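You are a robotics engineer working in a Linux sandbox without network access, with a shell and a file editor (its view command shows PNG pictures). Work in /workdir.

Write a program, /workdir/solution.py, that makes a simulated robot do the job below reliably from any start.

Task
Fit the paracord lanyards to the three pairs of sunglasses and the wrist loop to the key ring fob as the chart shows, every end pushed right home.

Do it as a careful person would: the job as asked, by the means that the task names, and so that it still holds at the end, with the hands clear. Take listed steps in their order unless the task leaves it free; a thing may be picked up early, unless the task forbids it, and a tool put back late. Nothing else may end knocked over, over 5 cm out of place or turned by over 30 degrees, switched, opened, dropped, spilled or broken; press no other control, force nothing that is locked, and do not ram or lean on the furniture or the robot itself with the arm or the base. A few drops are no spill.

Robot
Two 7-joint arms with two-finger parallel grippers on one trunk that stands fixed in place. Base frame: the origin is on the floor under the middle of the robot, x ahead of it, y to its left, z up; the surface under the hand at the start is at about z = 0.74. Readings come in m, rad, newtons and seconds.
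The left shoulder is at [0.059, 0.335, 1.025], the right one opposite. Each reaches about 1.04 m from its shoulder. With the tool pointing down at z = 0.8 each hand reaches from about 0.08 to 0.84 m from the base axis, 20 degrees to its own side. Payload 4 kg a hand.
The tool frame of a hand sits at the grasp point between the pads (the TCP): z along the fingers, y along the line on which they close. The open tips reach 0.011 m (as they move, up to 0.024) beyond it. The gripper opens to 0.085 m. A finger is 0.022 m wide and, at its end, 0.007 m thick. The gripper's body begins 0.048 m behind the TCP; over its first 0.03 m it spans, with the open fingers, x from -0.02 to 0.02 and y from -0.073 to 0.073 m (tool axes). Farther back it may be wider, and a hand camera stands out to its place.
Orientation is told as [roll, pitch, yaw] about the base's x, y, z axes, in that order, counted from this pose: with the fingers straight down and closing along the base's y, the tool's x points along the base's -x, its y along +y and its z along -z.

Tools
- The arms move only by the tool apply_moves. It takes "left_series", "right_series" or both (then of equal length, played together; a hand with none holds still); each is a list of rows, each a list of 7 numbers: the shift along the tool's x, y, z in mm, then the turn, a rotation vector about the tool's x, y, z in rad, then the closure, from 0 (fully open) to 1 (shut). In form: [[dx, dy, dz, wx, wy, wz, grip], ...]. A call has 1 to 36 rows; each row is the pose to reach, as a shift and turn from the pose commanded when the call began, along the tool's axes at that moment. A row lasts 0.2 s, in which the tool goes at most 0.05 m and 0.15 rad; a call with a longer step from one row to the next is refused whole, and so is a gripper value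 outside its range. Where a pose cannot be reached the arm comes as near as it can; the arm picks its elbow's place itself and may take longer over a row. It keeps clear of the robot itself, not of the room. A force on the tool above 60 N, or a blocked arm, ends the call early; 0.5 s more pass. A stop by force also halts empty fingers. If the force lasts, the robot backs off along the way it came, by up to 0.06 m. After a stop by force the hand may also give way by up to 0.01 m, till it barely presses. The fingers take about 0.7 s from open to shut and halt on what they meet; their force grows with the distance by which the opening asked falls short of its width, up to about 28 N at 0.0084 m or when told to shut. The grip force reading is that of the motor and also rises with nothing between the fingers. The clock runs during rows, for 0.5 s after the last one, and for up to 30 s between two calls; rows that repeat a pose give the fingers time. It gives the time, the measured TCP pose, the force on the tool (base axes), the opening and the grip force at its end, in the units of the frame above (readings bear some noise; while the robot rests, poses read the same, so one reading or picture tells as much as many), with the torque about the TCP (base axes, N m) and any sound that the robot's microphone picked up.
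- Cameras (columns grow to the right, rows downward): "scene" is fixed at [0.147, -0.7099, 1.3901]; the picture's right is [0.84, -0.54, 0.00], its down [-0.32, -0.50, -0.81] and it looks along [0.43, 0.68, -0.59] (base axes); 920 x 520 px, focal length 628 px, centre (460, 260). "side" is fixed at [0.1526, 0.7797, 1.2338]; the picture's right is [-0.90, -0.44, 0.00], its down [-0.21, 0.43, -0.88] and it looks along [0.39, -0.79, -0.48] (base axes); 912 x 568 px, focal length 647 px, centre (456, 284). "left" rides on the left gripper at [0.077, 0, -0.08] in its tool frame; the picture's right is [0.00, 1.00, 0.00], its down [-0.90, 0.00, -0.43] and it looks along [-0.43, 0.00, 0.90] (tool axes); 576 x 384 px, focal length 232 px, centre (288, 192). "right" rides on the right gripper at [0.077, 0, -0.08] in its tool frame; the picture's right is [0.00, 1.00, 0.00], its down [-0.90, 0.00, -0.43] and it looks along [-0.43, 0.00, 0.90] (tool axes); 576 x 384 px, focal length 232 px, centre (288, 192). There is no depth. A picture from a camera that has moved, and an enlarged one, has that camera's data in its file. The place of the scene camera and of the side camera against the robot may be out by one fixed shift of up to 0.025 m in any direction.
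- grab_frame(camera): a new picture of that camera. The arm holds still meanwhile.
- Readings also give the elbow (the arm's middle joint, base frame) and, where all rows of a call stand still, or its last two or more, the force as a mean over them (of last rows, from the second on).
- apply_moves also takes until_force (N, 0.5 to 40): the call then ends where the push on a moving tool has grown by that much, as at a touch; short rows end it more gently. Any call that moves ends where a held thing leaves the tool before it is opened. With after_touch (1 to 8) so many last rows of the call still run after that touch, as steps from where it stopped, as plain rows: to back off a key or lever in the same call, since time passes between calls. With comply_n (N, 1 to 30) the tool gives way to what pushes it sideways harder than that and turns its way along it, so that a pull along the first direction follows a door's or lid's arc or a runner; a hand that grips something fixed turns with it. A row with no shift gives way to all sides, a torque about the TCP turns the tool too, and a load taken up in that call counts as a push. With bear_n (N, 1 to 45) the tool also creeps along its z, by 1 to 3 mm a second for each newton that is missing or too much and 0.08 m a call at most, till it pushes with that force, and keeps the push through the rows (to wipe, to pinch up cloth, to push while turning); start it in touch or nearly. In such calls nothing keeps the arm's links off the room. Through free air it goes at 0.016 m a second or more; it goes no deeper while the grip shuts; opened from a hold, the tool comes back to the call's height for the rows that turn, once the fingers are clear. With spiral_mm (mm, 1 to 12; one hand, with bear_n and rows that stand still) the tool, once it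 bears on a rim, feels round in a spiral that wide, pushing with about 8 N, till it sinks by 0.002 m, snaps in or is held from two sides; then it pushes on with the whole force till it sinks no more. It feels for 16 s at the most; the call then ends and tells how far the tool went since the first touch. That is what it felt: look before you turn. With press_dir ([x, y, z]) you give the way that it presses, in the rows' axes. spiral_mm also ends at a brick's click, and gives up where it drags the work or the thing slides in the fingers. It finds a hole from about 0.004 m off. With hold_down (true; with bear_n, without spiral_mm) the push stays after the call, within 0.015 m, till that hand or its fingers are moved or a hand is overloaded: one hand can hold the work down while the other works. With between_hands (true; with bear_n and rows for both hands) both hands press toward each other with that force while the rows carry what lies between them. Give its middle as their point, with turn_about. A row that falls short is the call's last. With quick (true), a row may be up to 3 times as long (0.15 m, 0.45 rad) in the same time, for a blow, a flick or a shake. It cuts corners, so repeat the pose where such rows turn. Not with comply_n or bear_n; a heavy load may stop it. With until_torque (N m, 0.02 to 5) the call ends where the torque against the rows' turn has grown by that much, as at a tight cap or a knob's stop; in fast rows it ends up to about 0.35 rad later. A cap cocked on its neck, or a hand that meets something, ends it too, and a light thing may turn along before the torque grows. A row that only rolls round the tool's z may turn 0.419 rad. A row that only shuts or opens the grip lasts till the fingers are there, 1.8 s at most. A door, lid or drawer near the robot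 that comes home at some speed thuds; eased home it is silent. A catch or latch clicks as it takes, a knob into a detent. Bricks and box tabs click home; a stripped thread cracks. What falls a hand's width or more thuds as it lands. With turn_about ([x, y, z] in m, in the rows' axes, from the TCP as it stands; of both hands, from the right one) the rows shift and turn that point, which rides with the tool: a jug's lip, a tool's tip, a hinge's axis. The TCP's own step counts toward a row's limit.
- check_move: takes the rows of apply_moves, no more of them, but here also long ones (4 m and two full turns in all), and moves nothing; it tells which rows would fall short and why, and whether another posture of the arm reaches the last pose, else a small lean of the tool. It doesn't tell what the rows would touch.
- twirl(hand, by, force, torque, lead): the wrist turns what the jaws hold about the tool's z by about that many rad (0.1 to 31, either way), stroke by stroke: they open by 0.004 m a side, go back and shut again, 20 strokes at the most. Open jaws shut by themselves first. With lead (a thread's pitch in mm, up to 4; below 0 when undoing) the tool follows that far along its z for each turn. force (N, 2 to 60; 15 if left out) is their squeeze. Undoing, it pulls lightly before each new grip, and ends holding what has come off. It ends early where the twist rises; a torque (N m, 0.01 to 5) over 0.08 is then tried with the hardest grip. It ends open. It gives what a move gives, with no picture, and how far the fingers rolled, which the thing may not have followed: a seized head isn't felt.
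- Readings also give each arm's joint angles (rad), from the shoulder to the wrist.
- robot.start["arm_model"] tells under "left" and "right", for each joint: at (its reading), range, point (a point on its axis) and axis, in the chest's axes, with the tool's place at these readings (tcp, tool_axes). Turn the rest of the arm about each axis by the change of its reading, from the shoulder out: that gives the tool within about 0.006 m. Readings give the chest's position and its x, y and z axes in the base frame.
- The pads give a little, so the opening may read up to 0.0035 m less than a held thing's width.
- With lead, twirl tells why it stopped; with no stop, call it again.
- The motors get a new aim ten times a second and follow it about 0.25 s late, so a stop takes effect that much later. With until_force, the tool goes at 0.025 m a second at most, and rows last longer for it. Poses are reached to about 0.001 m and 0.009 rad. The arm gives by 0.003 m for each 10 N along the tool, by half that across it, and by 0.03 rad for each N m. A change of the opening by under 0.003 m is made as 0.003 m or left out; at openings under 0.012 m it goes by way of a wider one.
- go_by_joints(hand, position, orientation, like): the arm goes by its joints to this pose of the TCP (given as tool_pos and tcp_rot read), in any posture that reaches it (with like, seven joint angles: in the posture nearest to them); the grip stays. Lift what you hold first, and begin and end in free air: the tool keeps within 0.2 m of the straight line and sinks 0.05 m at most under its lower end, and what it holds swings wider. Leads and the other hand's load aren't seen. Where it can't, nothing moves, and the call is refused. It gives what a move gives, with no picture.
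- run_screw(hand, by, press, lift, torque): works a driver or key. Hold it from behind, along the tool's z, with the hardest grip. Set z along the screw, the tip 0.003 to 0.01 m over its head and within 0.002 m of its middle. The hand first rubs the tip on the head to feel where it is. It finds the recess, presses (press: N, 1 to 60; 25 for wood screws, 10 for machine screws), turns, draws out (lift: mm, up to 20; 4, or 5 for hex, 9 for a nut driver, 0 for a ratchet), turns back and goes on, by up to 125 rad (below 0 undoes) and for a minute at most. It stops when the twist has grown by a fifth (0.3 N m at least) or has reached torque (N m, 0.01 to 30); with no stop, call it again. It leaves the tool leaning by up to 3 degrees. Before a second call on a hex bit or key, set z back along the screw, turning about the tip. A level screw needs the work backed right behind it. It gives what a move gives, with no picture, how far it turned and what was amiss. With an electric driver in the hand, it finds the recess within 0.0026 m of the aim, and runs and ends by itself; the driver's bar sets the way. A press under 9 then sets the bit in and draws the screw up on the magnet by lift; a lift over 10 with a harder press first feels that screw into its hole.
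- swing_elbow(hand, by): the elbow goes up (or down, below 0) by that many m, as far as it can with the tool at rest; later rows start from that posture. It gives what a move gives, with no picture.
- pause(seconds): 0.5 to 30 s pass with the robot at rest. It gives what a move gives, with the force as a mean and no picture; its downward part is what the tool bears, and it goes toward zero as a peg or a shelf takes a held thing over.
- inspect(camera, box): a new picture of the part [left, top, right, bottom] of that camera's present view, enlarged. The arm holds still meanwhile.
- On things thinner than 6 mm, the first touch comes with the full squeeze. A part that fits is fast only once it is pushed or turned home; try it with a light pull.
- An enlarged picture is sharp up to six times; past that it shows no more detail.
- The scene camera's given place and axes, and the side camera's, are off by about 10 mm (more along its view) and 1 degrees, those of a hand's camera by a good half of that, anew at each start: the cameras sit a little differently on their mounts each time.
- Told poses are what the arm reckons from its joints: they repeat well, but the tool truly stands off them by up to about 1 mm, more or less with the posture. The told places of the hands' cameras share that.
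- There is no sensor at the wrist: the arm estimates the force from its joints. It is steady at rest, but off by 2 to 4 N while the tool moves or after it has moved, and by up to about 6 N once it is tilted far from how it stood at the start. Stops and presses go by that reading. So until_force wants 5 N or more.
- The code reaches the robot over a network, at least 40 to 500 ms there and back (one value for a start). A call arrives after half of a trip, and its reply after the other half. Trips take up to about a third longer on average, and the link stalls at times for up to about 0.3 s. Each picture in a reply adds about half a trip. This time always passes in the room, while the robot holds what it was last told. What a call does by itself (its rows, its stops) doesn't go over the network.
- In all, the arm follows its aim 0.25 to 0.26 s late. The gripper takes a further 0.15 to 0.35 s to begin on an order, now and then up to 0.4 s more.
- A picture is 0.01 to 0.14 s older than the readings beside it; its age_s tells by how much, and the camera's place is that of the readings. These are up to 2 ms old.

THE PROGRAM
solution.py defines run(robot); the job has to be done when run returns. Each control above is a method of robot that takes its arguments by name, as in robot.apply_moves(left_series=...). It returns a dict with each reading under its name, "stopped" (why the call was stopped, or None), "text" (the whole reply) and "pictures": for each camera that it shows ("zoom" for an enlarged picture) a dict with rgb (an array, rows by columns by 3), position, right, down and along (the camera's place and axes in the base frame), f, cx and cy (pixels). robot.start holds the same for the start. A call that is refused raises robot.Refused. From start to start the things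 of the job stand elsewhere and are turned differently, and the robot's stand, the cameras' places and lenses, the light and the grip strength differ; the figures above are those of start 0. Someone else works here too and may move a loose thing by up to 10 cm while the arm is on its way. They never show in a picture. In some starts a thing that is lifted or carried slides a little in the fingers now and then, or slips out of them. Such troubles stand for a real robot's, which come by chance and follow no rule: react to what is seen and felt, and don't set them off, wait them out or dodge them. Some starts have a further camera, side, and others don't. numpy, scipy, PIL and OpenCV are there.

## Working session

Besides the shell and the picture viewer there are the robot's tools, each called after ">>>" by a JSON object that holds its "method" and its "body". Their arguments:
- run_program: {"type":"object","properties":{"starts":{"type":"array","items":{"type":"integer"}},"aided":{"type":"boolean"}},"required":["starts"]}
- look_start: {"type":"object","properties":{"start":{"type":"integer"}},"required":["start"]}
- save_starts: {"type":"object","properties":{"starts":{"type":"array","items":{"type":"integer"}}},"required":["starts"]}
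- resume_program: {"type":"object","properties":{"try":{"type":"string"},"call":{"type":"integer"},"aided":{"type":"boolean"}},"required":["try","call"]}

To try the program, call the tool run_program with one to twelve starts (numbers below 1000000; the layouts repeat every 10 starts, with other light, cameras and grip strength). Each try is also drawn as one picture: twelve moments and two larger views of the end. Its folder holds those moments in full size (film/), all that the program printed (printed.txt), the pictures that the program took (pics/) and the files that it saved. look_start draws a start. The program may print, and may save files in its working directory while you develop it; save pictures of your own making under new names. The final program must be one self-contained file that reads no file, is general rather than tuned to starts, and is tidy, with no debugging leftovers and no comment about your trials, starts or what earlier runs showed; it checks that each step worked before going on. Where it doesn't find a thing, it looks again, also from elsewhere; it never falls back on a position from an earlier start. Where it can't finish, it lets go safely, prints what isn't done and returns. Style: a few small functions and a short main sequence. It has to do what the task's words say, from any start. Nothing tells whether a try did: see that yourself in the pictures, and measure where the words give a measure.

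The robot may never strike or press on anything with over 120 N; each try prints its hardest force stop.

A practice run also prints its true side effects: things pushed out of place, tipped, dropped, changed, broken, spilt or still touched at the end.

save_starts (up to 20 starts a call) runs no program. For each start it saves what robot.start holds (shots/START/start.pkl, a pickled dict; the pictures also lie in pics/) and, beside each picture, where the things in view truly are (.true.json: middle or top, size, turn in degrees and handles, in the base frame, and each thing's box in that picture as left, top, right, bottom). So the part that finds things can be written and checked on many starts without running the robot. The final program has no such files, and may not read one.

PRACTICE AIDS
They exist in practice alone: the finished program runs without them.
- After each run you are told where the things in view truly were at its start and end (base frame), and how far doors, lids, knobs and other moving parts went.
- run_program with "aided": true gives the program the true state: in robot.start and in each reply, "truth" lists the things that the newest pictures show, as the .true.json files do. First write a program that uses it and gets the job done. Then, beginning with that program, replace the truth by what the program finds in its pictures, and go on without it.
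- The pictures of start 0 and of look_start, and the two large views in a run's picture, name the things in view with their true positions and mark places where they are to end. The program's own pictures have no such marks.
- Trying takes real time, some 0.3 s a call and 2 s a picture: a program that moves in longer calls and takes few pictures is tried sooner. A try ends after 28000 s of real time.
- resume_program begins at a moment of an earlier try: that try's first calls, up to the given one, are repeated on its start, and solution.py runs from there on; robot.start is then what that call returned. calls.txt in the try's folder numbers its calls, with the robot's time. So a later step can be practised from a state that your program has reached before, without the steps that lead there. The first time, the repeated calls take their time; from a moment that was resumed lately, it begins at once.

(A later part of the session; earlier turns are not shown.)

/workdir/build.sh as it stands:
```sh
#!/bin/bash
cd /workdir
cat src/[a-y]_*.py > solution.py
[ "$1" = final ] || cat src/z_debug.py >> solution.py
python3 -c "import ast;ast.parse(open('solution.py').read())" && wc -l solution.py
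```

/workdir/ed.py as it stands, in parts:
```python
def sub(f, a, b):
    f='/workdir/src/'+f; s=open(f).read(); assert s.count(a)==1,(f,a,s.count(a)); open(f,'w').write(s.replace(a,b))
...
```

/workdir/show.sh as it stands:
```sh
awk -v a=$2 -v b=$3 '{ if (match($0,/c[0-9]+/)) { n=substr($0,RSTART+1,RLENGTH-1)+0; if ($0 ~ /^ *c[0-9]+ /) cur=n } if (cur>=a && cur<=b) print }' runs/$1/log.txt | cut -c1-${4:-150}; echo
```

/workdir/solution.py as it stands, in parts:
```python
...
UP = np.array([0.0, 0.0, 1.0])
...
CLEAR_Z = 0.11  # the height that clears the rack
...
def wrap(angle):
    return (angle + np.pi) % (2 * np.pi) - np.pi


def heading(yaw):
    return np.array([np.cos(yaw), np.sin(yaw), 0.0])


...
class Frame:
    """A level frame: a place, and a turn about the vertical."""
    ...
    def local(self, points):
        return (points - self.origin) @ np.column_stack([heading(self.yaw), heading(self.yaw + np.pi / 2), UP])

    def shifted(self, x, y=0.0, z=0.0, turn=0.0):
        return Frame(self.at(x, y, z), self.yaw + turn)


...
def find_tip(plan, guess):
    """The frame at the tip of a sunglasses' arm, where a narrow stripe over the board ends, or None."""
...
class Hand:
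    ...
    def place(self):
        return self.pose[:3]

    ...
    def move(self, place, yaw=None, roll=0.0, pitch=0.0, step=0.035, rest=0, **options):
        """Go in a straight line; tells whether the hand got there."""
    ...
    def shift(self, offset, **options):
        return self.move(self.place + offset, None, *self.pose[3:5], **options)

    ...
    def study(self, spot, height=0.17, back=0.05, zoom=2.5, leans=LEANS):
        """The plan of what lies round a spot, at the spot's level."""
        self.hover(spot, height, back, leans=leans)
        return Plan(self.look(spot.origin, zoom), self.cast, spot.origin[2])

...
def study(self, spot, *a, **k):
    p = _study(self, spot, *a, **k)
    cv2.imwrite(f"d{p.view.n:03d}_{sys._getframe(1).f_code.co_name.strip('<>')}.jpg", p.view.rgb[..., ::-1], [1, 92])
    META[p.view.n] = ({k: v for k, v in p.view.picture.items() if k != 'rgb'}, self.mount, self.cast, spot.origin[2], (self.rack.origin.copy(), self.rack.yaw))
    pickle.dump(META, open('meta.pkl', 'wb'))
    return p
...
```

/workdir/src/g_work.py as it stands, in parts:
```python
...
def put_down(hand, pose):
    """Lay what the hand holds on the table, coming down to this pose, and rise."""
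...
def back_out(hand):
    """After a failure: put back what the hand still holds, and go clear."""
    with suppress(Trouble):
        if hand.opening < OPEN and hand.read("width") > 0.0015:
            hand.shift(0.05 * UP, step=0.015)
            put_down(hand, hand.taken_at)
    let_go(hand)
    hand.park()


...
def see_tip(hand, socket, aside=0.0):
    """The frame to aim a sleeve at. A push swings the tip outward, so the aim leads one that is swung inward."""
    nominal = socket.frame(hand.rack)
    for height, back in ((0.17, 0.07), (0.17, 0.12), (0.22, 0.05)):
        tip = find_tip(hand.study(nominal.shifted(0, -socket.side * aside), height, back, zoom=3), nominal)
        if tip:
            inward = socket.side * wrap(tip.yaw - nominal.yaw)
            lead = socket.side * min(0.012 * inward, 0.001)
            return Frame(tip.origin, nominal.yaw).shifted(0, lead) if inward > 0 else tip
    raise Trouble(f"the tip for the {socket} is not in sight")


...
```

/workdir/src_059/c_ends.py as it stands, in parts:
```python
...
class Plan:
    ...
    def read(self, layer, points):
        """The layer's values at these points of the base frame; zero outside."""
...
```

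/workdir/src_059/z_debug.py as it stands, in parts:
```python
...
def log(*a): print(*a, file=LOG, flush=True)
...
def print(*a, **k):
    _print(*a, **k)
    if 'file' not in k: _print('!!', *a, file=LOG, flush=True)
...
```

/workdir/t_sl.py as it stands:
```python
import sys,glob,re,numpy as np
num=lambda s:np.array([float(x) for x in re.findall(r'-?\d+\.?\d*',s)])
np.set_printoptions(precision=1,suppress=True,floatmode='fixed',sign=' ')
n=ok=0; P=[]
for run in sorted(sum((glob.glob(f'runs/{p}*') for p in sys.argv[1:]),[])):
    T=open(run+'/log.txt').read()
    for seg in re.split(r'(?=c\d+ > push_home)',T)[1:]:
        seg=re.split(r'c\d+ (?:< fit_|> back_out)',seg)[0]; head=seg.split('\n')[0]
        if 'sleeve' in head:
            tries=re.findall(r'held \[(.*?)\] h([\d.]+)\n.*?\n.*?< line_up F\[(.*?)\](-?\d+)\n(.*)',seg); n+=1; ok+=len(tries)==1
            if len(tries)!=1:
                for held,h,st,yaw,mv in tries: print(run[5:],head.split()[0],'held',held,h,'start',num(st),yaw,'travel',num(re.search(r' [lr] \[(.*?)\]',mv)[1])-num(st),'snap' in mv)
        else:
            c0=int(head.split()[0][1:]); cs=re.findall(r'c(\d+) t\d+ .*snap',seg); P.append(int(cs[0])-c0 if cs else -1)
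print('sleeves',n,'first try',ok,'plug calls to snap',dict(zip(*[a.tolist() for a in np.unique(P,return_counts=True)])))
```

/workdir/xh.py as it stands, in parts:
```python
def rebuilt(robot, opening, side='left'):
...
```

View /workdir/v/m.png

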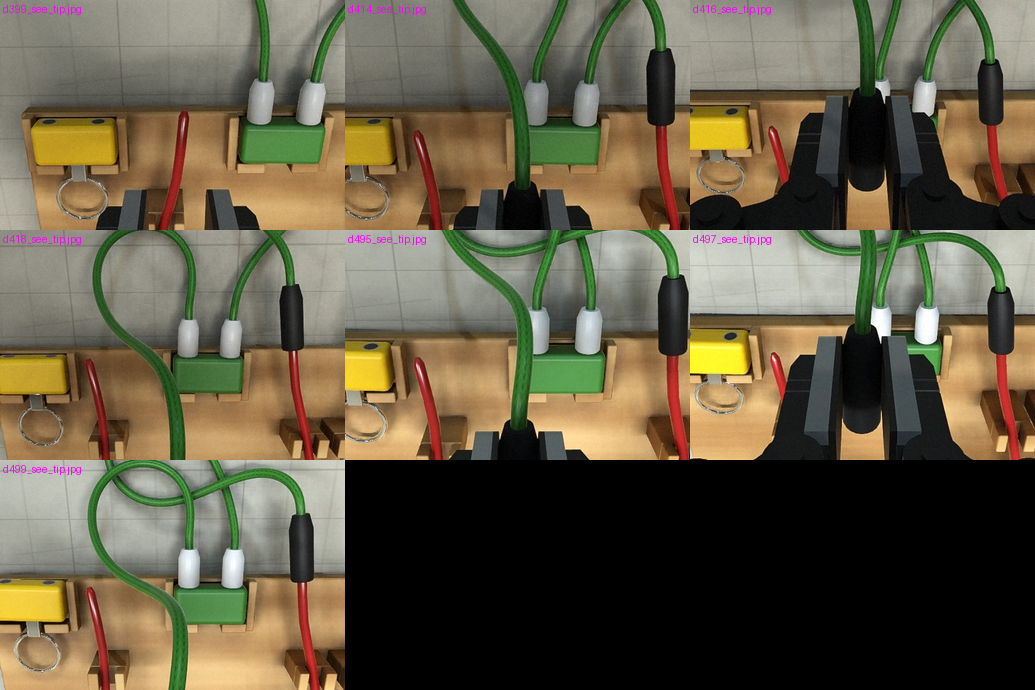

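```bash
cd /workdir && cat > /tmp/e1.py <<'EOF'
from ed import sub, block
sub('src/g_work.py', '''            hand.shift(0.05 * UP, step=0.015)
            put_down(hand, hand.taken_at)''', '''            # The hand stays low, so that a cord whose other end is fitted stays slack.
            hand.shift(min(0.05, CLEAR_Z - hand.rack.local(hand.place)[2]) * UP, step=0.015)
            put_down(hand, hand.taken_at)''')
sub('src/g_work.py', '''    for height, back in ((0.17, 0.07), (0.17, 0.12), (0.22, 0.05)):
        tip = find_tip(hand.study(nominal.shifted(0, -socket.side * aside), height, back, zoom=3), nominal)
''', '''    for height, back, outward in ((0.17, 0.07, -aside), (0.17, 0.07, 0.035), (0.17, 0.12, -aside), (0.22, 0.05, aside)):
        tip = find_tip(hand.study(nominal.shifted(0, socket.side * outward), height, back, zoom=3), nominal)
''')
EOF
PYTHONPATH=. python3 /tmp/e1.py && ./build.sh && awk 'length>120' solution.py | head; python3 t_sl.py 059 | tail -30; python3 t_sl.py 053 | tail -30
```

```text
059_start230 c130 held  0.2 -0.3 19.6 start [-39.5  50.5  60.0] 0 travel [26.9  0.7 -0.5] False
059_start230 c130 held  0.7 -0.2 19.6 start [-29.4  66.4  61.2] -5 travel [22.2 -3.7 -2.4] True
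059_start234 c135 held  0.  -0.4 19.8 start [-39.0  51.4  60.2] 0 travel [48.0 -1.4 -0.4] False
059_start234 c135 held -0.1 -1.  19.8 start [-28.5  71.4  61.4] -8 travel [26.8 -2.4 -1.6] True
059_start237 c144 held -1.1  0.8 19.6 start [-38.1  49.7  60.0] 0 travel [26.5 -0.5 -1.2] False
059_start237 c144 held -1.1  0.7 19.6 start [-26.6  63.3  61.2] -5 travel [19.8 -2.1 -1.7] True
059_start239 c128 held  0.1 -1.1 19.7 start [-39.3  51.6  60.1] 0 travel [27.5 -0.6 -0.8] False
059_start239 c128 held  0.1 -1.  19.7 start [-27.8  67.0  61.3] -6 travel [19.8 -3.2 -2.4] True
sleeves 62 first try 58 plug calls to snap {-1: 4, 6: 1, 7: 78, 11: 1}
053_start224 c230 held  0.1 -0.7 19.8 start [-40.1 200.1  60.2] 0 travel [27.7  0.7 -0.7] False
053_start224 c230 held  0.2 -0.5 19.8 start [-29.4 216.6  61.4] -7 travel [20.3 -2.9 -1.7] True
053_start225 c443 held  2.1 -1.5 19.5 start [ -40.9 -197.8   59.9] 0 travel [27.7 -0.3 -0.4] False
053_start225 c443 held 2.  0.1 19.5 start [ -31.1 -212.1   61.1] 4 travel [ 9.3  1.9 -2.2] False
053_start225 c443 held 1.6 0.2 19.5 start [ -30.4 -212.0   58.7] 5 travel [21.6  1.5 -1.8] True
053_start227 c230 held -2.3  0.7 19.5 start [-37.1 198.3  59.9] 0 travel [25.5 -0.7 -0.2] False
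053_start227 c230 held -2.5  0.5 19.5 start [-26.7 211.5  61.1] -5 travel [20.3 -2.1 -1.7] True
053_start227 c331 held -0.9 -0.1 19.0 start [-33.3 -92.5  59.4] 0 travel [10.7  2.2 -4.1] False
053_start227 c331 held -0.9  0.4 19.0 start [-30.5 -89.3  60.6] -1 travel [23.2  2.5 -1.9] True
sleeves 61 first try 56 plug calls to snap {-1: 2, 7: 80}Traceback (most recent call last):
  File "/tmp/e1.py", line 2, in <module>
    sub('src/g_work.py', '''            hand.shift(0.05 * UP, step=0.015)
    ~~~^^^^^^^^^^^^^^^^^^^^^^^^^^^^^^^^^^^^^^^^^^^^^^^^^^^^^^^^^^^^^^^^^^
                put_down(hand, hand.taken_at)''', '''            # The hand stays low, so that a cord whose other end is fitted stays slack.
                ^^^^^^^^^^^^^^^^^^^^^^^^^^^^^^^^^^^^^^^^^^^^^^^^^^^^^^^^^^^^^^^^^^^^^^^^^^^^^^^^^^^^^^^^^^^^^^^^^^^^^^^^^^^^^^^^^^^^^^^^^^^^
                hand.shift(min(0.05, CLEAR_Z - hand.rack.local(hand.place)[2]) * UP, step=0.015)
                ^^^^^^^^^^^^^^^^^^^^^^^^^^^^^^^^^^^^^^^^^^^^^^^^^^^^^^^^^^^^^^^^^^^^^^^^^^^^^^^^
                put_down(hand, hand.taken_at)''')
                ^^^^^^^^^^^^^^^^^^^^^^^^^^^^^^^^^
  File "/workdir/ed.py", line 2, in sub
    f='/workdir/src/'+f; s=open(f).read(); assert s.count(a)==1,(f,a,s.count(a)); open(f,'w').write(s.replace(a,b))
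                           ~~~~^^^
FileNotFoundError: [Errno 2] No such file or directory: '/workdir/src/src/g_work.py'
```

```bash
cd /workdir && sed -i "s#'src/g_work.py'#'g_work.py'#" /tmp/e1.py && PYTHONPATH=. python3 /tmp/e1.py && ./build.sh && awk 'length>120' solution.py | head; cat t_sl.py; cat src/z_debug.py
```

```text
1222 solution.py
    extra = [e.replace('the force on the tool changed by as much as was asked', 'FORCE').split('; the commanded')[0] for e in extra]
        log(f"   c{STATE['call']} t{self.reply['t']:.0f} {sys._getframe(2).f_code.co_name[:6]}", self.side[0], loc(self, self.read('tool_pos')), 'err', loc(self, poses[-1][:3]) - loc(self, self.read('tool_pos')), f"yaw{self.pose[5]:.2f} w{self.read('width')*1000:.1f} F", self.read('force'), '' if ok or 'FORCE' in str(extra) else f"NOT OK q={self.read('joint angles')}", *extra)
    META[p.view.n] = ({k: v for k, v in p.view.picture.items() if k != 'rgb'}, self.mount, self.cast, spot.origin[2], (self.rack.origin.copy(), self.rack.yaw))
    if isinstance(r, End): return f"{r.colour[0]}{r.kind[0]}{loc(hand, r.frame.origin)[:2].round().astype(int)}{np.degrees(wrap(r.frame.yaw - hand.rack.yaw)):.0f}/{r.score:.2f}"
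        if name not in ('see_socket', 'see_block', 'see_tip', 'landing_spot', 'line_up'): log(f"c{STATE['call']} > {name}", show(hand, a))
        if name in ('calibrate', 'measure_rack'): log('mount', hand.mount * 1000, 'rack', hand.rack.origin * 1000, np.degrees(hand.rack.yaw))
for n in ('calibrate', 'measure_rack', 'see_socket', 'lay_out', 'push_home', 'back_out', 'see_tip', 'line_up', 'fit_first_end', 'fit_second_end', 'fetch_cord', 'free_end', 'take_cord', 'see_block', 'landing_spot'):
    log('survey', [p.view.n for p in self.plans], *[show(hand, e) + f"c{self.crowding(grip_frame(e), e, 0.009, 0.017):.2f}" + ('' if pickable(hand, self, e) else 'X') for e in self.ends])
        HELD[v.n] = ({k: x for k, x in v.picture.items() if k != 'rgb'}, hand.mount, hand.cast, hand.read('tool_pos'), hand.pose[5], height, socket.colour, socket.kind, STATE.get('tilt', 0))
import sys,glob,re,numpy as np
num=lambda s:np.array([float(x) for x in re.findall(r'-?\d+\.?\d*',s)])
np.set_printoptions(precision=1,suppress=True,floatmode='fixed',sign=' ')
n=ok=0; P=[]
for run in sorted(sum((glob.glob(f'runs/{p}*') for p in sys.argv[1:]),[])):
    T=open(run+'/log.txt').read()
    for seg in re.split(r'(?=c\d+ > push_home)',T)[1:]:
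        seg=re.split(r'c\d+ (?:< fit_|> back_out)',seg)[0]; head=seg.split('\n')[0]
        if 'sleeve' in head:
            tries=re.findall(r'held \[(.*?)\] h([\d.]+)\n.*?\n.*?< line_up F\[(.*?)\](-?\d+)\n(.*)',seg); n+=1; ok+=len(tries)==1
            if len(tries)!=1:
                for held,h,st,yaw,mv in tries: print(run[5:],head.split()[0],'held',held,h,'start',num(st),yaw,'travel',num(re.search(r' [lr] \[(.*?)\]',mv)[1])-num(st),'snap' in mv)
        else:
            c0=int(head.split()[0][1:]); cs=re.findall(r'c(\d+) t\d+ .*snap',seg); P.append(int(cs[0])-c0 if cs else -1)
print('sleeves',n,'first try',ok,'plug calls to snap',dict(zip(*[a.tolist() for a in np.unique(P,return_counts=True)])))


# ================= development only
import pickle, time, sys
np.set_printoptions(precision=1, suppress=True, linewidth=200)
LOG = open('log.txt', 'w')
STATE = {'pic': 0, 'call': 0}
def log(*a): print(*a, file=LOG, flush=True)
_print = print
def print(*a, **k):
    _print(*a, **k)
    if 'file' not in k: _print('!!', *a, file=LOG, flush=True)
def loc(hand, p): return (hand.rack.local(p) if hand.rack else p) * 1000
_play = Hand.play
def play(self, poses, **o):
    t0 = self.reply['t']; ok = _play(self, poses, **o); STATE['call'] += 1
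    extra = [l for l in self.reply['text'].split('\n') if not l.startswith(('left', 'right', 'chest', 't:'))]
    extra = [e.replace('the force on the tool changed by as much as was asked', 'FORCE').split('; the commanded')[0] for e in extra]
    if not ok or o or extra or np.linalg.norm(poses[-1][:3] - self.read('tool_pos')) > 0.0025:
        log(f"   c{STATE['call']} t{self.reply['t']:.0f} {sys._getframe(2).f_code.co_name[:6]}", self.side[0], loc(self, self.read('tool_pos')), 'err', loc(self, poses[-1][:3]) - loc(self, self.read('tool_pos')), f"yaw{self.pose[5]:.2f} w{self.read('width')*1000:.1f} F", self.read('force'), '' if ok or 'FORCE' in str(extra) else f"NOT OK q={self.read('joint angles')}", *extra)
    return ok
Hand.play = play
_look = Hand.look
def look(self, *a, **k):
    v = _look(self, *a, **k); STATE['call'] += 1; STATE['pic'] += 1; v.n = STATE['call']
    return v
Hand.look = look
_study = Hand.study
def study(self, spot, *a, **k):
    p = _study(self, spot, *a, **k)
    cv2.imwrite(f"d{p.view.n:03d}_{sys._getframe(1).f_code.co_name.strip('<>')}.jpg", p.view.rgb[..., ::-1], [1, 92])
    META[p.view.n] = ({k: v for k, v in p.view.picture.items() if k != 'rgb'}, self.mount, self.cast, spot.origin[2], (self.rack.origin.copy(), self.rack.yaw))
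    pickle.dump(META, open('meta.pkl', 'wb'))
    return p
META = {}
Hand.study = study
def show(hand, r):
    if isinstance(r, Frame) and not hand.rack: return f'{r.origin*1000} {np.degrees(r.yaw):.1f}'
    if isinstance(r, Frame): return f"F{loc(hand, r.origin)}{np.degrees(wrap(r.yaw - hand.rack.yaw)):.0f}"
    if isinstance(r, End): return f"{r.colour[0]}{r.kind[0]}{loc(hand, r.frame.origin)[:2].round().astype(int)}{np.degrees(wrap(r.frame.yaw - hand.rack.yaw)):.0f}/{r.score:.2f}"
    if isinstance(r, Pinch): return f'P({show(hand, r.frame)} s{r.way*1000:.0f} p{r.pitch} c{r.cost:.2f})'
    if isinstance(r, list) and len(r) > 3: return f'{len(r)} items'
    if isinstance(r, list) and r and isinstance(r[0], list): return 'paths'
    if isinstance(r, (tuple, list)): return '(' + ', '.join(show(hand, x) for x in r) + ')'
    if isinstance(r, float): return f'{r * 1000:.1f}'
    if isinstance(r, np.ndarray): return str(loc(hand, r))
    return str(r) if not isinstance(r, Survey) else 'survey'
def traced(name):
    f = globals()[name]
    def g(hand, *a, **k):
        if name not in ('see_socket', 'see_block', 'see_tip', 'landing_spot', 'line_up'): log(f"c{STATE['call']} > {name}", show(hand, a))
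        r = f(hand, *a, **k)
        if r is not None: log(f"c{STATE['call']} < {name}", show(hand, r))
        if name in ('calibrate', 'measure_rack'): log('mount', hand.mount * 1000, 'rack', hand.rack.origin * 1000, np.degrees(hand.rack.yaw))
        return r
    globals()[name] = g
for n in ('calibrate', 'measure_rack', 'see_socket', 'lay_out', 'push_home', 'back_out', 'see_tip', 'line_up', 'fit_first_end', 'fit_second_end', 'fetch_cord', 'free_end', 'take_cord', 'see_block', 'landing_spot'):
    if n in globals(): traced(n)
_add = Survey.add
def add(self, spots):
    _add(self, spots); hand = self.hand
    if not spots: return
    log('survey', [p.view.n for p in self.plans], *[show(hand, e) + f"c{self.crowding(grip_frame(e), e, 0.009, 0.017):.2f}" + ('' if pickable(hand, self, e) else 'X') for e in self.ends])
Survey.add = add
_park = Hand.park
def park(self): _park(self); STATE['call'] += 1
Hand.park = park
_hs = held_shift
HELD = {}
def held_shift(hand, socket, height):
    keep = hand.look
    def look(*a):
        v = keep(*a); cv2.imwrite(f"h{v.n:03d}.jpg", v.rgb[..., ::-1], [1, 95])
        HELD[v.n] = ({k: x for k, x in v.picture.items() if k != 'rgb'}, hand.mount, hand.cast, hand.read('tool_pos'), hand.pose[5], height, socket.colour, socket.kind, STATE.get('tilt', 0))
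        pickle.dump(HELD, open('held.pkl', 'wb')); return v
    hand.look = look
    try: r = _hs(hand, socket, height)
    finally: del hand.look
    log('   held', r * 1000, f'h{height * 1000:.1f}'); return r
HANDS = []
_hinit = Hand.__init__
def hinit(self, *a): _hinit(self, *a); HANDS.append(self)
Hand.__init__ = hinit
_run = run
def run(robot):
    t0 = time.process_time()
    _run(robot)
    ims = []
    for h in HANDS:
        if not h.rack: continue
        h.hover(h.rack.shifted(0.0, 0.14 if h.out > 0 else -0.2), 0.33, 0.05)
        ims.append(h.look(h.rack.at(0.0, 0.14 if h.out > 0 else -0.2), 1.6).rgb[..., ::-1]); h.park()
    cv2.imwrite('end.jpg', np.hstack(ims[::-1]))
    log('cpu', time.process_time() - t0)
```

```bash
cd /workdir && cat > t_sl2.py <<'EOF'
import sys,glob,re,numpy as np
num=lambda s:np.array([float(x) for x in re.findall(r'-?\d+\.?\d*',s)])
np.set_printoptions(precision=1,suppress=True,floatmode='fixed',sign=' ')
NEST={"orange":148,"blue":0,"green":-148}
rows=[]
for run in sorted(sum((glob.glob(f'runs/{p}*') for p in sys.argv[1:]),[])):
    try: T=open(run+'/log.txt').read()
    except: continue
    for seg in re.split(r'(?=c\d+ > push_home)',T)[1:]:
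        seg=re.split(r'c\d+ (?:< fit_|> back_out)',seg)[0]; head=seg.split('\n')[0]
        if 'sleeve' not in head: continue
        m=re.search(r'\((\w+) (\w+) sleeve, F\[(.*?)\](-?\d+)',head)
        side=1 if m[1]=='left' else -1; tip=num(m[3]); out=side*(tip[1]-NEST[m[2]])-56
        tries=re.findall(r'held \[(.*?)\] h([\d.]+)\n.*?\n.*?< line_up F\[(.*?)\](-?\d+)\n(.*)',seg)
        if not tries: continue
        held,h,st,yaw,mv=tries[0]
        tr=num(re.search(r' [lr] \[(.*?)\]',mv)[1])-num(st); tr[1]*=side
        rows.append((out,run[5:],head.split()[0],m[1],m[2],tip[0],side*int(m[4]),num(held),float(h),tr,'snap' in mv))
rows.sort(key=lambda r:r[0])
for r in rows:
    if r[0]<-2.5 or not r[-1]: print(f'{r[0]:5.1f}',*r[1:])
o=np.array([r[0] for r in rows]); s=np.array([r[-1] for r in rows])
for a,b in ((-20,-5),(-5,-4),(-4,-3),(-3,-2),(-2,0),(0,3),(3,30)):
    k=(o>=a)&(o<b); print(a,b,k.sum(),s[k].sum())
EOF
python3 t_sl2.py 047 048 049 050 053 059
```

```text
 -6.9 047_start215 c126 left blue -15.0 0 [ 0.3 -0.5] 19.1 [26.8  4.2 -2.2] True
 -6.7 059_start235 c128 left blue -13.7 0 [ 0.1  0.4] 19.4 [28.7  5.1 -2.3] True
 -6.1 053_start228 c386 right green -13.2 0 [-1.3  0.1] 19.4 [28.4  5.9 -2.2] True
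 -6.0 059_start231 c157 left blue -13.6 0 [-0.4  0.9] 19.8 [27.7  5.0 -2.3] True
 -5.8 059_start230 c130 left blue -13.3 0 [ 0.2 -0.3] 19.6 [26.9  0.7 -0.5] False
 -5.7 047_start219 c126 left blue -13.6 0 [-0.1  0.8] 19.3 [28.3  5.1 -2.0] True
 -5.7 053_start229 c126 left blue -13.4 0 [-0.3 -1.0] 19.6 [28.7  6.0 -2.6] True
 -5.7 053_start224 c418 right green -11.8 0 [-0.5 -0.3] 19.5 [27.1  6.4 -1.9] True
 -5.6 053_start221 c133 left blue -14.0 0 [ 1.0 -0.2] 19.4 [27.0  4.1 -2.2] True
 -5.6 053_start229 c371 right green -12.0 0 [-1.5 -0.2] 19.2 [26.9  6.4 -2.0] True
 -5.6 059_start234 c486 right green -12.4 0 [-0.5 -0.5] 19.7 [48.0 -2.1  0.7] False
 -5.5 053_start222 c126 left blue -12.9 0 [ 1.7 -1.4] 19.6 [29.7  5.7 -1.9] True
 -5.5 059_start231 c263 left orange -13.4 0 [-1.5  0.3] 19.7 [28.8  5.8 -2.4] True
 -5.5 059_start237 c144 left blue -13.2 0 [-1.1  0.8] 19.6 [26.5 -0.5 -1.2] False
 -5.5 059_start239 c128 left blue -13.2 0 [ 0.1 -1.1] 19.7 [27.5 -0.6 -0.8] False
 -5.4 053_start225 c167 left blue -13.5 0 [ 1.9 -0.4] 19.5 [26.3  3.0 -2.0] True
 -5.3 053_start222 c230 left orange -12.7 0 [ 1.7 -1.2] 19.6 [28.5  6.2 -1.9] True
 -5.3 053_start227 c444 right green -11.4 0 [-1.5  0.1] 19.9 [26.5  6.1 -1.1] True
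 -5.3 059_start235 c234 left orange -13.4 0 [-0.2 -0.1] 19.8 [29.0  6.0 -2.1] True
 -5.3 059_start235 c416 right green -12.0 0 [-0.9  0.7] 19.6 [27.2  5.5 -1.8] True
 -5.3 059_start238 c421 right green -11.6 0 [-0.3  0.4] 19.4 [26.3  4.6 -1.8] True
 -5.3 053_start227 c126 left blue -13.5 0 [-1.7  1.2] 20.2 [27.6  4.5 -2.0] True
 -5.3 059_start238 c144 left blue -12.8 0 [-1.1 -0.2] 19.7 [29.1  6.2 -2.3] True
 -5.2 053_start220 c128 left blue -12.9 0 [ 0.3 -0.1] 19.7 [29.2  5.0 -2.6] True
 -5.2 053_start226 c126 left blue -13.5 0 [ 0.1 -1.4] 19.2 [28.6  5.6 -2.0] True
 -5.2 047_start215 c230 left orange -13.4 0 [ 0.3 -0.5] 19.9 [26.8  5.5 -2.2] True
 -5.2 047_start219 c230 left orange -13.5 0 [-0.5  0.5] 19.3 [28.7  5.7 -2.1] True
 -5.2 047_start219 c414 right green -12.0 0 [-1.3  0.4] 20.0 [27.3  5.9 -2.0] True
 -5.2 053_start225 c271 left orange -13.5 0 [ 1.0 -0.6] 20.1 [29.6  6.7 -2.5] True
 -5.2 053_start229 c230 left orange -13.5 0 [-0.2 -0.7] 20.0 [29.0  6.3 -2.1] True
 -5.2 059_start230 c244 left orange -13.9 0 [ 0.5  0.2] 20.3 [29.5  6.4 -1.9] True
 -5.2 059_start232 c234 left orange -12.4 0 [ 0.6 -0.4] 19.6 [28.0  5.7 -2.2] True
 -5.2 059_start238 c250 left orange -13.9 0 [-1.2 -0.2] 19.0 [29.6  6.4 -1.7] True
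 -5.1 059_start236 c128 left blue -13.4 0 [-0.5 -0.2] 19.9 [28.6  5.1 -2.2] True
 -5.1 047_start216 c551 left orange -13.4 0 [ 0.8 -0.4] 20.2 [28.6  6.0 -1.5] True
 -5.1 053_start221 c414 right green -12.3 0 [-0.7  0.6] 20.1 [28.3  6.1 -1.9] True
 -5.0 047_start210 c128 left blue -13.1 0 [-0.1 -1.3] 19.5 [28.5  5.3 -2.2] True
 -5.0 053_start223 c374 right green -12.0 0 [-0.9  1.0] 19.3 [28.1  6.1 -2.1] True
 -5.0 053_start227 c230 left orange -13.4 0 [-2.3  0.7] 19.5 [25.5 -0.7 -0.2] False
 -5.0 059_start232 c128 left blue -12.8 0 [ 0.7 -0.7] 20.0 [28.5  5.0 -1.8] True
 -5.0 059_start233 c128 left blue -13.1 0 [-0.7 -1.2] 19.9 [28.5  5.8 -1.9] True
 -5.0 059_start233 c380 right green -11.7 0 [-0.1 -0.5] 19.6 [29.4  5.6 -2.4] True
 -5.0 059_start234 c135 left blue -12.9 0 [ 0.0 -0.4] 19.8 [48.0 -1.4 -0.4] False
 -5.0 059_start236 c234 left orange -13.7 0 [-0.8 -0.2] 19.7 [28.6  6.0 -2.2] True
 -4.9 053_start222 c364 right green -12.0 0 [-0.1  0.4] 19.6 [28.1  6.1 -1.5] True
 -4.8 053_start221 c255 left orange -13.2 0 [ 0.0  0.4] 19.7 [27.5  5.3 -2.1] True
 -4.8 059_start230 c405 right green -12.4 0 [ 0.3  0.5] 19.5 [27.7  5.9 -2.6] True
 -4.8 047_start213 c126 left blue -11.3 0 [ 0.7 -0.4] 19.8 [28.1  6.5 -2.3] True
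 -4.8 047_start214 c131 left blue -12.6 0 [-0.5  0.2] 19.7 [26.0  0.4 -0.7] False
 -4.7 047_start211 c137 left blue -13.5 0 [ 0.5 -0.6] 19.3 [27.2  4.4 -1.9] True
 -4.7 047_start218 c126 left blue -13.3 0 [-0.5  0.6] 19.2 [28.5  5.4 -1.4] True
 -4.7 053_start228 c126 left blue -13.2 0 [-1.7  1.3] 19.6 [28.9  6.5 -2.2] True
 -4.7 047_start210 c391 right green -12.4 0 [ 0.5 -0.2] 19.3 [28.7  6.2 -2.2] True
 -4.7 047_start212 c369 right green -11.8 0 [ 0.9  1.0] 19.8 [29.2  6.7 -2.6] True
 -4.7 047_start217 c230 left orange -13.4 0 [ 1.3 -0.5] 19.7 [28.5  6.1 -1.4] True
 -4.7 047_start217 c405 right green -11.8 0 [ 0.9  0.6] 19.6 [28.5  5.9 -1.5] True
 -4.7 053_start225 c443 right green -12.8 0 [ 2.1 -1.5] 19.5 [27.7  0.3 -0.4] False
 -4.7 053_start226 c408 right green -11.6 0 [-1.1 -0.2] 19.8 [27.1  6.1 -2.0] True
 -4.7 053_start228 c230 left orange -13.2 0 [-2.2  1.1] 19.9 [28.3  7.1 -1.6] True
 -4.7 059_start236 c457 right green -12.3 0 [-1.9 -0.1] 19.7 [27.1  5.8 -1.6] True
 -4.7 059_start237 c279 left orange -13.9 0 [-1.0  0.8] 20.3 [28.1  6.0 -2.1] True
 -4.7 059_start239 c416 right green -11.6 0 [ 0.1  0.4] 19.2 [28.9  5.9 -2.0] True
 -4.6 047_start213 c375 right green -12.1 0 [-0.3 -0.4] 20.1 [27.3  5.6 -1.4] True
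 -4.6 047_start218 c370 right green -12.0 0 [-2.1 -1.1] 19.3 [22.7  2.2 -1.3] True
 -4.6 053_start224 c230 left orange -14.0 0 [ 0.1 -0.7] 19.8 [27.7  0.7 -0.7] False
 -4.5 047_start212 c126 left blue -13.0 0 [ 0.7 -0.2] 19.6 [28.1  5.9 -1.9] True
 -4.5 047_start217 c126 left blue -13.0 0 [ 1.3 -0.1] 20.0 [29.1  5.3 -2.1] True
 -4.4 047_start215 c401 right green -12.4 0 [ 1.9  1.3] 19.3 [29.1  5.8 -1.8] True
 -4.4 053_start220 c232 left orange -11.4 0 [ 0.8 -0.4] 19.1 [24.6  4.4 -2.0] True
 -4.4 059_start234 c299 left orange -12.3 0 [-1.0 -0.1] 19.7 [29.2  6.9 -1.8] True
 -4.4 059_start239 c242 left orange -12.3 0 [ 0.7 -0.9] 19.7 [28.0  5.6 -1.8] True
 -4.3 053_start226 c230 left orange -12.7 0 [-0.2 -1.1] 20.2 [28.1  5.9 -1.5] True
 -4.3 053_start223 c126 left blue -12.9 0 [-0.2  0.5] 19.8 [29.8  6.1 -2.1] True
 -4.2 053_start224 c126 left blue -13.3 0 [ 1.3 -0.4] 19.6 [28.7  5.6 -1.9] True
 -4.2 047_start211 c261 left orange -12.8 0 [ 0.4 -0.6] 19.6 [27.9  6.0 -2.2] True
 -4.2 047_start218 c230 left orange -12.7 0 [-0.4  0.5] 19.5 [29.8  7.2 -1.4] True
 -4.2 059_start231 c393 right green -12.5 0 [-1.1  0.1] 19.5 [27.6  6.0 -1.8] True
 -4.2 059_start232 c405 right green -11.8 0 [ 0.5  0.7] 19.4 [48.1 -1.6 -0.2] False
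 -4.0 047_start211 c433 right green -10.4 0 [ 1.1  1.3] 19.9 [25.2  4.0 -1.2] True
 -4.0 053_start223 c229 left orange -13.1 0 [-1.7  0.5] 19.0 [27.7  5.6 -1.5] True
 -3.9 047_start212 c230 left orange -12.8 0 [ 0.7 -0.5] 19.8 [24.6 -0.5 -0.4] False
 -3.9 053_start220 c391 right green -10.9 0 [ 0.6  1.4] 19.7 [25.0  3.8 -1.4] True
 -3.6 047_start214 c444 right green -12.0 0 [-0.9 -0.2] 19.2 [25.4 -0.0 -0.7] False
 -3.5 047_start214 c243 left orange -12.3 0 [-1.3  0.6] 19.5 [49.2 -1.7  0.1] False
 -3.4 047_start210 c232 left orange -12.0 0 [ 0.5 -1.3] 19.2 [28.2  5.5 -1.5] True
 -3.0 047_start213 c230 left orange -11.3 0 [-0.2 -0.6] 19.4 [27.1  5.9 -1.6] True
 -2.6 059_start237 c487 right green -12.0 0 [-0.5  1.3] 19.5 [30.7  5.5 -2.8] True
 -0.7 053_start227 c331 left green -8.3 0 [-0.9 -0.1] 19.0 [10.7  2.2 -4.1] False
-20 -5 36 32
-5 -4 42 36
-4 -3 7 4
-3 -2 3 3
-2 0 52 51
0 3 37 37
3 30 2 2
```

```bash
cd /workdir && cat mkx.py; cat xh.py; echo ------; cat x.py; ./show.sh 059_start230 128 142 200
```

```text
"""mkx.py run call side : writes xh.py with a Hand rebuilt from the run's meta"""
import sys,pickle,numpy as np
run,call,side=sys.argv[1],int(sys.argv[2]),sys.argv[3]
M=pickle.load(open(f'/workdir/runs/{run}/meta.pkl','rb')); n=max(k for k in M if k<=call); pic,mount,cast,z,rack=M[n]
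open('/workdir/xh.py','w').write(f'''

def rebuilt(robot, opening, side={side!r}):
    h = Hand.__new__(Hand); h.robot, h.side, h.out = robot, side, 1 if side == 'left' else -1
    h.shoulder = np.array(robot.start["chest position"]) + [0.059, 0.335 * h.out, 0]
    h.reply = robot.start
    h.pose = np.array([*h.read("tool_pos"), *h.read("tcp_rot")]); h.opening, h.snapped = opening, False
    h.mount = np.array({mount.tolist()}); h.cast = np.float32({cast.tolist()})
    h.rack = Frame(np.array({rack[0].tolist()}), {float(rack[1])}); h.fitted, h.failed = [], []
    h.first_picture, h.first_pose = robot.grab_frame(camera=side)['pictures'][side], h.pose.copy()
    return h
def fixed_zoom(robot, cam, point, half=0.04):
    pic = robot.grab_frame(camera=cam)['pictures'][cam]; v = View(pic, np.zeros(6)); c = v.project(point)
    return [int(x) for x in (c[0] - 75, c[1] - 45, c[0] + 75, c[1] + 45)]
''')


def rebuilt(robot, opening, side='left'):
    h = Hand.__new__(Hand); h.robot, h.side, h.out = robot, side, 1 if side == 'left' else -1
    h.shoulder = np.array(robot.start["chest position"]) + [0.059, 0.335 * h.out, 0]
    h.reply = robot.start
    h.pose = np.array([*h.read("tool_pos"), *h.read("tcp_rot")]); h.opening, h.snapped = opening, False
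    h.mount = np.array([-0.0009735369595239272, -0.0007943604625247467, -0.00035549255875114616, -0.008895142093439924, 7.446741831722442e-05, -0.007695093101316521]); h.cast = np.float32([1.064846396446228, 1.022033929824829, 0.9130434989929199])
    h.rack = Frame(np.array([0.5764163607996788, 0.06338334666602374, 0.7404]), -0.002867775634314513); h.fitted, h.failed = [], []
    h.first_picture, h.first_pose = robot.grab_frame(camera=side)['pictures'][side], h.pose.copy()
    return h
def fixed_zoom(robot, cam, point, half=0.04):
    pic = robot.grab_frame(camera=cam)['pictures'][cam]; v = View(pic, np.zeros(6)); c = v.project(point)
    return [int(x) for x in (c[0] - 75, c[1] - 45, c[0] + 75, c[1] + 45)]
------

def run(robot):
    side = 'left' if abs(robot.start['left_width'] - 0.012) < 0.002 else 'right'
    h = rebuilt(robot, 0.0, side); h.pose[3:5] = 0
    start = Frame(h.place.copy(), h.pose[5])
    hole = h.rack = start.shifted(GAP + 0.0255, 0, -0.040)
    push2(h, start)
    print(''.join(l[:110] + '\n' for l in open('log.txt').read().split('\n')[-6:]))
    let_go(h)
    h.hover(hole, 0.17, 0.05); cv2.imwrite('m.jpg', h.look(hole.origin, 3).rgb[..., ::-1])
   c128 t251 move l [-70.4 176.9  25.6] err [-0.3 -0.3  0.1] yaw1.51 w18.0 F [ 1.1  0.1 -0.7] 
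c130 > push_home (left blue sleeve, F[-13.3  50.2  40. ]0, 19.6)
   held [ 0.2 -0.3] h19.6
   c133 t260 move l [-38.9  51.1  59.2] err [-0.6 -0.6  0.8] yaw-0.00 w12.0 F [ 0.9 -0.7 -0.5] 
c133 < line_up F[-39.5  50.5  60. ]0
   c134 t268 move l [-12.6  51.2  59.5] err [23.1 -0.6  0.5] yaw-0.00 w12.0 F [-1.4 -0.3 -0.2]  stopped in row 31 (left hand): FORCE
c138 < see_tip F[-2.8 63.7 40. ]-5
   held [ 0.7 -0.2] h19.6
   c141 t278 move l [-29.7  66.4  60.8] err [0.4 0.1 0.4] yaw-0.10 w12.0 F [ 0.  -2.4 -1.2] 
c141 < line_up F[-29.4  66.4  61.2]-5
   c142 t285 move l [-7.2 62.7 58.8] err [27.6 -1.   2.4] yaw-0.11 w12.0 F [-0.6 -0.5  1.1]  heard: snap stopped in row 30 (left hand): FORCE
```

```bash
cd /workdir && cat > mkscan.sh <<'EOF'
#!/bin/bash
# mkscan.sh run call side out_mm up_mm
python3 mkx.py $1 $2 $3
cat > x.py <<EOT

def run(robot):
    h = rebuilt(robot, 0.0); h.pose[3:5] = 0
    start = Frame(h.place.copy(), h.pose[5]).shifted(0, h.out * $4 / 1000, $5 / 1000)
    h.move(start.origin, step=0.005, rest=1)
    p0 = h.read('tool_pos')
    h.shift(0.05 * heading(start.yaw), step=0.0014, until_force=22)
    print('SCAN', $4, $5, (h.read('tool_pos') - p0) * 1000, h.snapped)
EOT
./build.sh >/dev/null; cat xh.py x.py >> solution.py
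EOF
chmod +x mkscan.sh; ./mkscan.sh 059_start232 408 right 0 0
```

```text
(no output)
```

>>> {"method": "resume_program", "body": {"try": "059_start232", "call": 408}}

```text
start 232: the program ran to its end; ended at 763 s after 3 calls; force stops 0; side effects: shades red is still touched; green cord r b is still touched; picture: runs/060_start232/film.png
truly, at the start (base frame, m): orange lanyard cord middle [0.556, 0.392, 0.743]; orange cord sleeve middle [0.707, 0.383, 0.746], turned -92.0 degrees; orange cord plug middle [0.407, 0.395, 0.746], turned -92.0 degrees; orange lanyard cord middle [0.633, 0.244, 0.743]; orange cord plug middle [0.484, 0.246, 0.746], turned -91.0 degrees; orange cord sleeve middle [0.784, 0.241, 0.746], turned -91.0 degrees; blue lanyard cord middle [0.555, 0.335, 0.743]; blue cord sleeve middle [0.704, 0.313, 0.746], turned -99.0 degrees; blue cord plug middle [0.408, 0.359, 0.746], turned -99.0 degrees; blue lanyard cord middle [0.623, 0.275, 0.743]; blue cord plug middle [0.474, 0.274, 0.746], turned -90.0 degrees; blue cord sleeve middle [0.773, 0.275, 0.746], turned -90.0 degrees; green lanyard cord middle [0.599, -0.287, 0.743]; green cord sleeve middle [0.75, -0.294, 0.746], turned -93.0 degrees; green cord plug middle [0.45, -0.279, 0.746], turned -93.0 degrees; green lanyard cord middle [0.541, -0.315, 0.743]
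truly, at the end (base frame, m): orange lanyard cord middle [0.446, 0.201, 0.751]; orange cord sleeve middle [0.517, 0.219, 0.78], turned -85.0 degrees; orange cord plug middle [0.521, 0.173, 0.76], turned 91.0 degrees; orange lanyard cord middle [0.453, 0.136, 0.751]; orange cord plug middle [0.521, 0.148, 0.76], turned 92.0 degrees; orange cord sleeve middle [0.513, 0.107, 0.78], turned 111.0 degrees; blue lanyard cord middle [0.445, 0.05, 0.753]; blue cord sleeve middle [0.517, 0.07, 0.78], turned 22.0 degrees; blue cord plug middle [0.521, 0.025, 0.76], turned 91.0 degrees; blue lanyard cord middle [0.455, -0.01, 0.751]; blue cord plug middle [0.521, 0.0, 0.76], turned 92.0 degrees; blue cord sleeve middle [0.513, -0.041, 0.78], turned -134.0 degrees; green lanyard cord middle [0.449, -0.098, 0.75]; green cord sleeve middle [0.51, -0.085, 0.779], turned 29.0 degrees; green cord plug middle [0.521, -0.121, 0.76], turned 88.0 degrees; green lanyard cord middle [0.445, -0.173, 0.752]
SCAN 0 0 [26.2 -0.4 -0.9] False
```

```bash
cd /workdir && ./mkscan.sh 059_start232 408 right 1 0
```

```text
(no output)
```

>>> {"method": "resume_program", "body": {"try": "059_start232", "call": 408}}

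```text
start 232: the program ran to its end; ended at 763 s after 3 calls; force stops 0; side effects: green cord r b is still touched; picture: runs/061_start232/film.png
truly, at the start (base frame, m): orange lanyard cord middle [0.556, 0.392, 0.743]; orange cord sleeve middle [0.707, 0.383, 0.746], turned -92.0 degrees; orange cord plug middle [0.407, 0.395, 0.746], turned -92.0 degrees; orange lanyard cord middle [0.633, 0.244, 0.743]; orange cord plug middle [0.484, 0.246, 0.746], turned -91.0 degrees; orange cord sleeve middle [0.784, 0.241, 0.746], turned -91.0 degrees; blue lanyard cord middle [0.555, 0.335, 0.743]; blue cord sleeve middle [0.704, 0.313, 0.746], turned -99.0 degrees; blue cord plug middle [0.408, 0.359, 0.746], turned -99.0 degrees; blue lanyard cord middle [0.623, 0.275, 0.743]; blue cord plug middle [0.474, 0.274, 0.746], turned -90.0 degrees; blue cord sleeve middle [0.773, 0.275, 0.746], turned -90.0 degrees; green lanyard cord middle [0.599, -0.287, 0.743]; green cord sleeve middle [0.75, -0.294, 0.746], turned -93.0 degrees; green cord plug middle [0.45, -0.279, 0.746], turned -93.0 degrees; green lanyard cord middle [0.541, -0.315, 0.743]
truly, at the end (base frame, m): orange lanyard cord middle [0.446, 0.201, 0.751]; orange cord sleeve middle [0.517, 0.219, 0.78], turned -85.0 degrees; orange cord plug middle [0.521, 0.173, 0.76], turned 91.0 degrees; orange lanyard cord middle [0.453, 0.136, 0.751]; orange cord plug middle [0.521, 0.148, 0.76], turned 92.0 degrees; orange cord sleeve middle [0.513, 0.107, 0.78], turned 111.0 degrees; blue lanyard cord middle [0.445, 0.05, 0.753]; blue cord sleeve middle [0.517, 0.07, 0.78], turned 22.0 degrees; blue cord plug middle [0.521, 0.025, 0.76], turned 91.0 degrees; blue lanyard cord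 middle [0.455, -0.01, 0.751]; blue cord plug middle [0.521, 0.0, 0.76], turned 92.0 degrees; blue cord sleeve middle [0.513, -0.041, 0.78], turned -134.0 degrees; green lanyard cord middle [0.451, -0.098, 0.75]; green cord sleeve middle [0.512, -0.082, 0.778], turned -69.0 degrees; green cord plug middle [0.521, -0.121, 0.76], turned 88.0 degrees; green lanyard cord middle [0.446, -0.175, 0.752]
SCAN 1 0 [27.3 -5.3 -2. ] True
```

```bash
cd /workdir && ./mkscan.sh 059_start232 408 right 2.2 0
```

```text
(no output)
```

>>> {"method": "resume_program", "body": {"try": "059_start232", "call": 408}}

```text
start 232: the program ran to its end; ended at 763 s after 3 calls; force stops 0; side effects: green cord r b is still touched; picture: runs/062_start232/film.png
truly, at the start (base frame, m): orange lanyard cord middle [0.556, 0.392, 0.743]; orange cord sleeve middle [0.707, 0.383, 0.746], turned -92.0 degrees; orange cord plug middle [0.407, 0.395, 0.746], turned -92.0 degrees; orange lanyard cord middle [0.633, 0.244, 0.743]; orange cord plug middle [0.484, 0.246, 0.746], turned -91.0 degrees; orange cord sleeve middle [0.784, 0.241, 0.746], turned -91.0 degrees; blue lanyard cord middle [0.555, 0.335, 0.743]; blue cord sleeve middle [0.704, 0.313, 0.746], turned -99.0 degrees; blue cord plug middle [0.408, 0.359, 0.746], turned -99.0 degrees; blue lanyard cord middle [0.623, 0.275, 0.743]; blue cord plug middle [0.474, 0.274, 0.746], turned -90.0 degrees; blue cord sleeve middle [0.773, 0.275, 0.746], turned -90.0 degrees; green lanyard cord middle [0.599, -0.287, 0.743]; green cord sleeve middle [0.75, -0.294, 0.746], turned -93.0 degrees; green cord plug middle [0.45, -0.279, 0.746], turned -93.0 degrees; green lanyard cord middle [0.541, -0.315, 0.743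]
truly, at the end (base frame, m): orange lanyard cord middle [0.446, 0.201, 0.751]; orange cord sleeve middle [0.517, 0.219, 0.78], turned -85.0 degrees; orange cord plug middle [0.521, 0.173, 0.76], turned 91.0 degrees; orange lanyard cord middle [0.453, 0.136, 0.751]; orange cord plug middle [0.521, 0.148, 0.76], turned 92.0 degrees; orange cord sleeve middle [0.513, 0.107, 0.78], turned 111.0 degrees; blue lanyard cord middle [0.445, 0.05, 0.753]; blue cord sleeve middle [0.517, 0.07, 0.78], turned 22.0 degrees; blue cord plug middle [0.521, 0.025, 0.76], turned 91.0 degrees; blue lanyard cord middle [0.455, -0.01, 0.751]; blue cord plug middle [0.521, 0.0, 0.76], turned 92.0 degrees; blue cord sleeve middle [0.513, -0.041, 0.78], turned -134.0 degrees; green lanyard cord middle [0.45, -0.098, 0.75]; green cord sleeve middle [0.511, -0.084, 0.778], turned 34.0 degrees; green cord plug middle [0.521, -0.121, 0.76], turned 88.0 degrees; green lanyard cord middle [0.446, -0.175, 0.752]
SCAN 2.2 0 [29.2 -5.5 -1.9] True
```

```bash
cd /workdir && ./mkscan.sh 059_start232 408 right 3.4 0
```

```text
(no output)
```

>>> {"method": "resume_program", "body": {"try": "059_start232", "call": 408}}

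```text
start 232: the program ran to its end; ended at 763 s after 3 calls; force stops 0; side effects: green cord r b is still touched; picture: runs/063_start232/film.png
truly, at the start (base frame, m): orange lanyard cord middle [0.556, 0.392, 0.743]; orange cord sleeve middle [0.707, 0.383, 0.746], turned -92.0 degrees; orange cord plug middle [0.407, 0.395, 0.746], turned -92.0 degrees; orange lanyard cord middle [0.633, 0.244, 0.743]; orange cord plug middle [0.484, 0.246, 0.746], turned -91.0 degrees; orange cord sleeve middle [0.784, 0.241, 0.746], turned -91.0 degrees; blue lanyard cord middle [0.555, 0.335, 0.743]; blue cord sleeve middle [0.704, 0.313, 0.746], turned -99.0 degrees; blue cord plug middle [0.408, 0.359, 0.746], turned -99.0 degrees; blue lanyard cord middle [0.623, 0.275, 0.743]; blue cord plug middle [0.474, 0.274, 0.746], turned -90.0 degrees; blue cord sleeve middle [0.773, 0.275, 0.746], turned -90.0 degrees; green lanyard cord middle [0.599, -0.287, 0.743]; green cord sleeve middle [0.75, -0.294, 0.746], turned -93.0 degrees; green cord plug middle [0.45, -0.279, 0.746], turned -93.0 degrees; green lanyard cord middle [0.541, -0.315, 0.743]
truly, at the end (base frame, m): orange lanyard cord middle [0.446, 0.201, 0.751]; orange cord sleeve middle [0.517, 0.219, 0.78], turned -85.0 degrees; orange cord plug middle [0.521, 0.173, 0.76], turned 91.0 degrees; orange lanyard cord middle [0.453, 0.136, 0.751]; orange cord plug middle [0.521, 0.148, 0.76], turned 92.0 degrees; orange cord sleeve middle [0.513, 0.107, 0.78], turned 111.0 degrees; blue lanyard cord middle [0.445, 0.05, 0.753]; blue cord sleeve middle [0.517, 0.07, 0.78], turned 22.0 degrees; blue cord plug middle [0.521, 0.025, 0.76], turned 91.0 degrees; blue lanyard cord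 middle [0.455, -0.01, 0.751]; blue cord plug middle [0.521, 0.0, 0.76], turned 92.0 degrees; blue cord sleeve middle [0.513, -0.041, 0.78], turned -134.0 degrees; green lanyard cord middle [0.45, -0.099, 0.75]; green cord sleeve middle [0.511, -0.084, 0.778], turned 10.0 degrees; green cord plug middle [0.521, -0.121, 0.76], turned 88.0 degrees; green lanyard cord middle [0.447, -0.175, 0.752]
SCAN 3.4 0 [29.6 -4.7 -1.7] True
```

```bash
cd /workdir && cat > /tmp/e1.py <<'EOF'
from ed import sub, block
sub('g_work.py', '''            inward = socket.side * wrap(tip.yaw - nominal.yaw)
            lead = socket.side * min(0.012 * inward, 0.001)
''', '''            inward = -socket.side * nominal.local(tip.origin)[1]
            lead = socket.side * min(0.45 * inward, 0.003)
''')
sub('g_work.py', '''    for height, back, outward in ((0.17, 0.07, -aside), (0.17, 0.07, 0.035), (0.17, 0.12, -aside), (0.22, 0.05, aside)):
''', '''    views = ((0.17, 0.07, -aside), (0.17, 0.07, 0.035), (0.17, 0.12, -aside), (0.22, 0.05, aside))
    for height, back, outward in views:
''')
EOF
PYTHONPATH=. python3 /tmp/e1.py && ./build.sh && awk 'length>120' src/[a-g]*.py | head; grep -n -A14 "^def see_tip" solution.py; cp -r src src_064
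```

```text
1223 solution.py
1009:def see_tip(hand, socket, aside=0.0):
1010-    """The frame to aim a sleeve at. A push swings the tip outward, so the aim leads one that is swung inward."""
1011-    nominal = socket.frame(hand.rack)
1012-    views = ((0.17, 0.07, -aside), (0.17, 0.07, 0.035), (0.17, 0.12, -aside), (0.22, 0.05, aside))
1013-    for height, back, outward in views:
1014-        tip = find_tip(hand.study(nominal.shifted(0, socket.side * outward), height, back, zoom=3), nominal)
1015-        if tip:
1016-            inward = -socket.side * nominal.local(tip.origin)[1]
1017-            lead = socket.side * min(0.45 * inward, 0.003)
1018-            return Frame(tip.origin, nominal.yaw).shifted(0, lead) if inward > 0 else tip
1019-    raise Trouble(f"the tip for the {socket} is not in sight")
1020-
1021-
1022-def see_socket(hand, socket):
1023-    """The frame to aim an end at: an arm's tip, or a hole's mouth. A push sets a block square in its cradle."""
```

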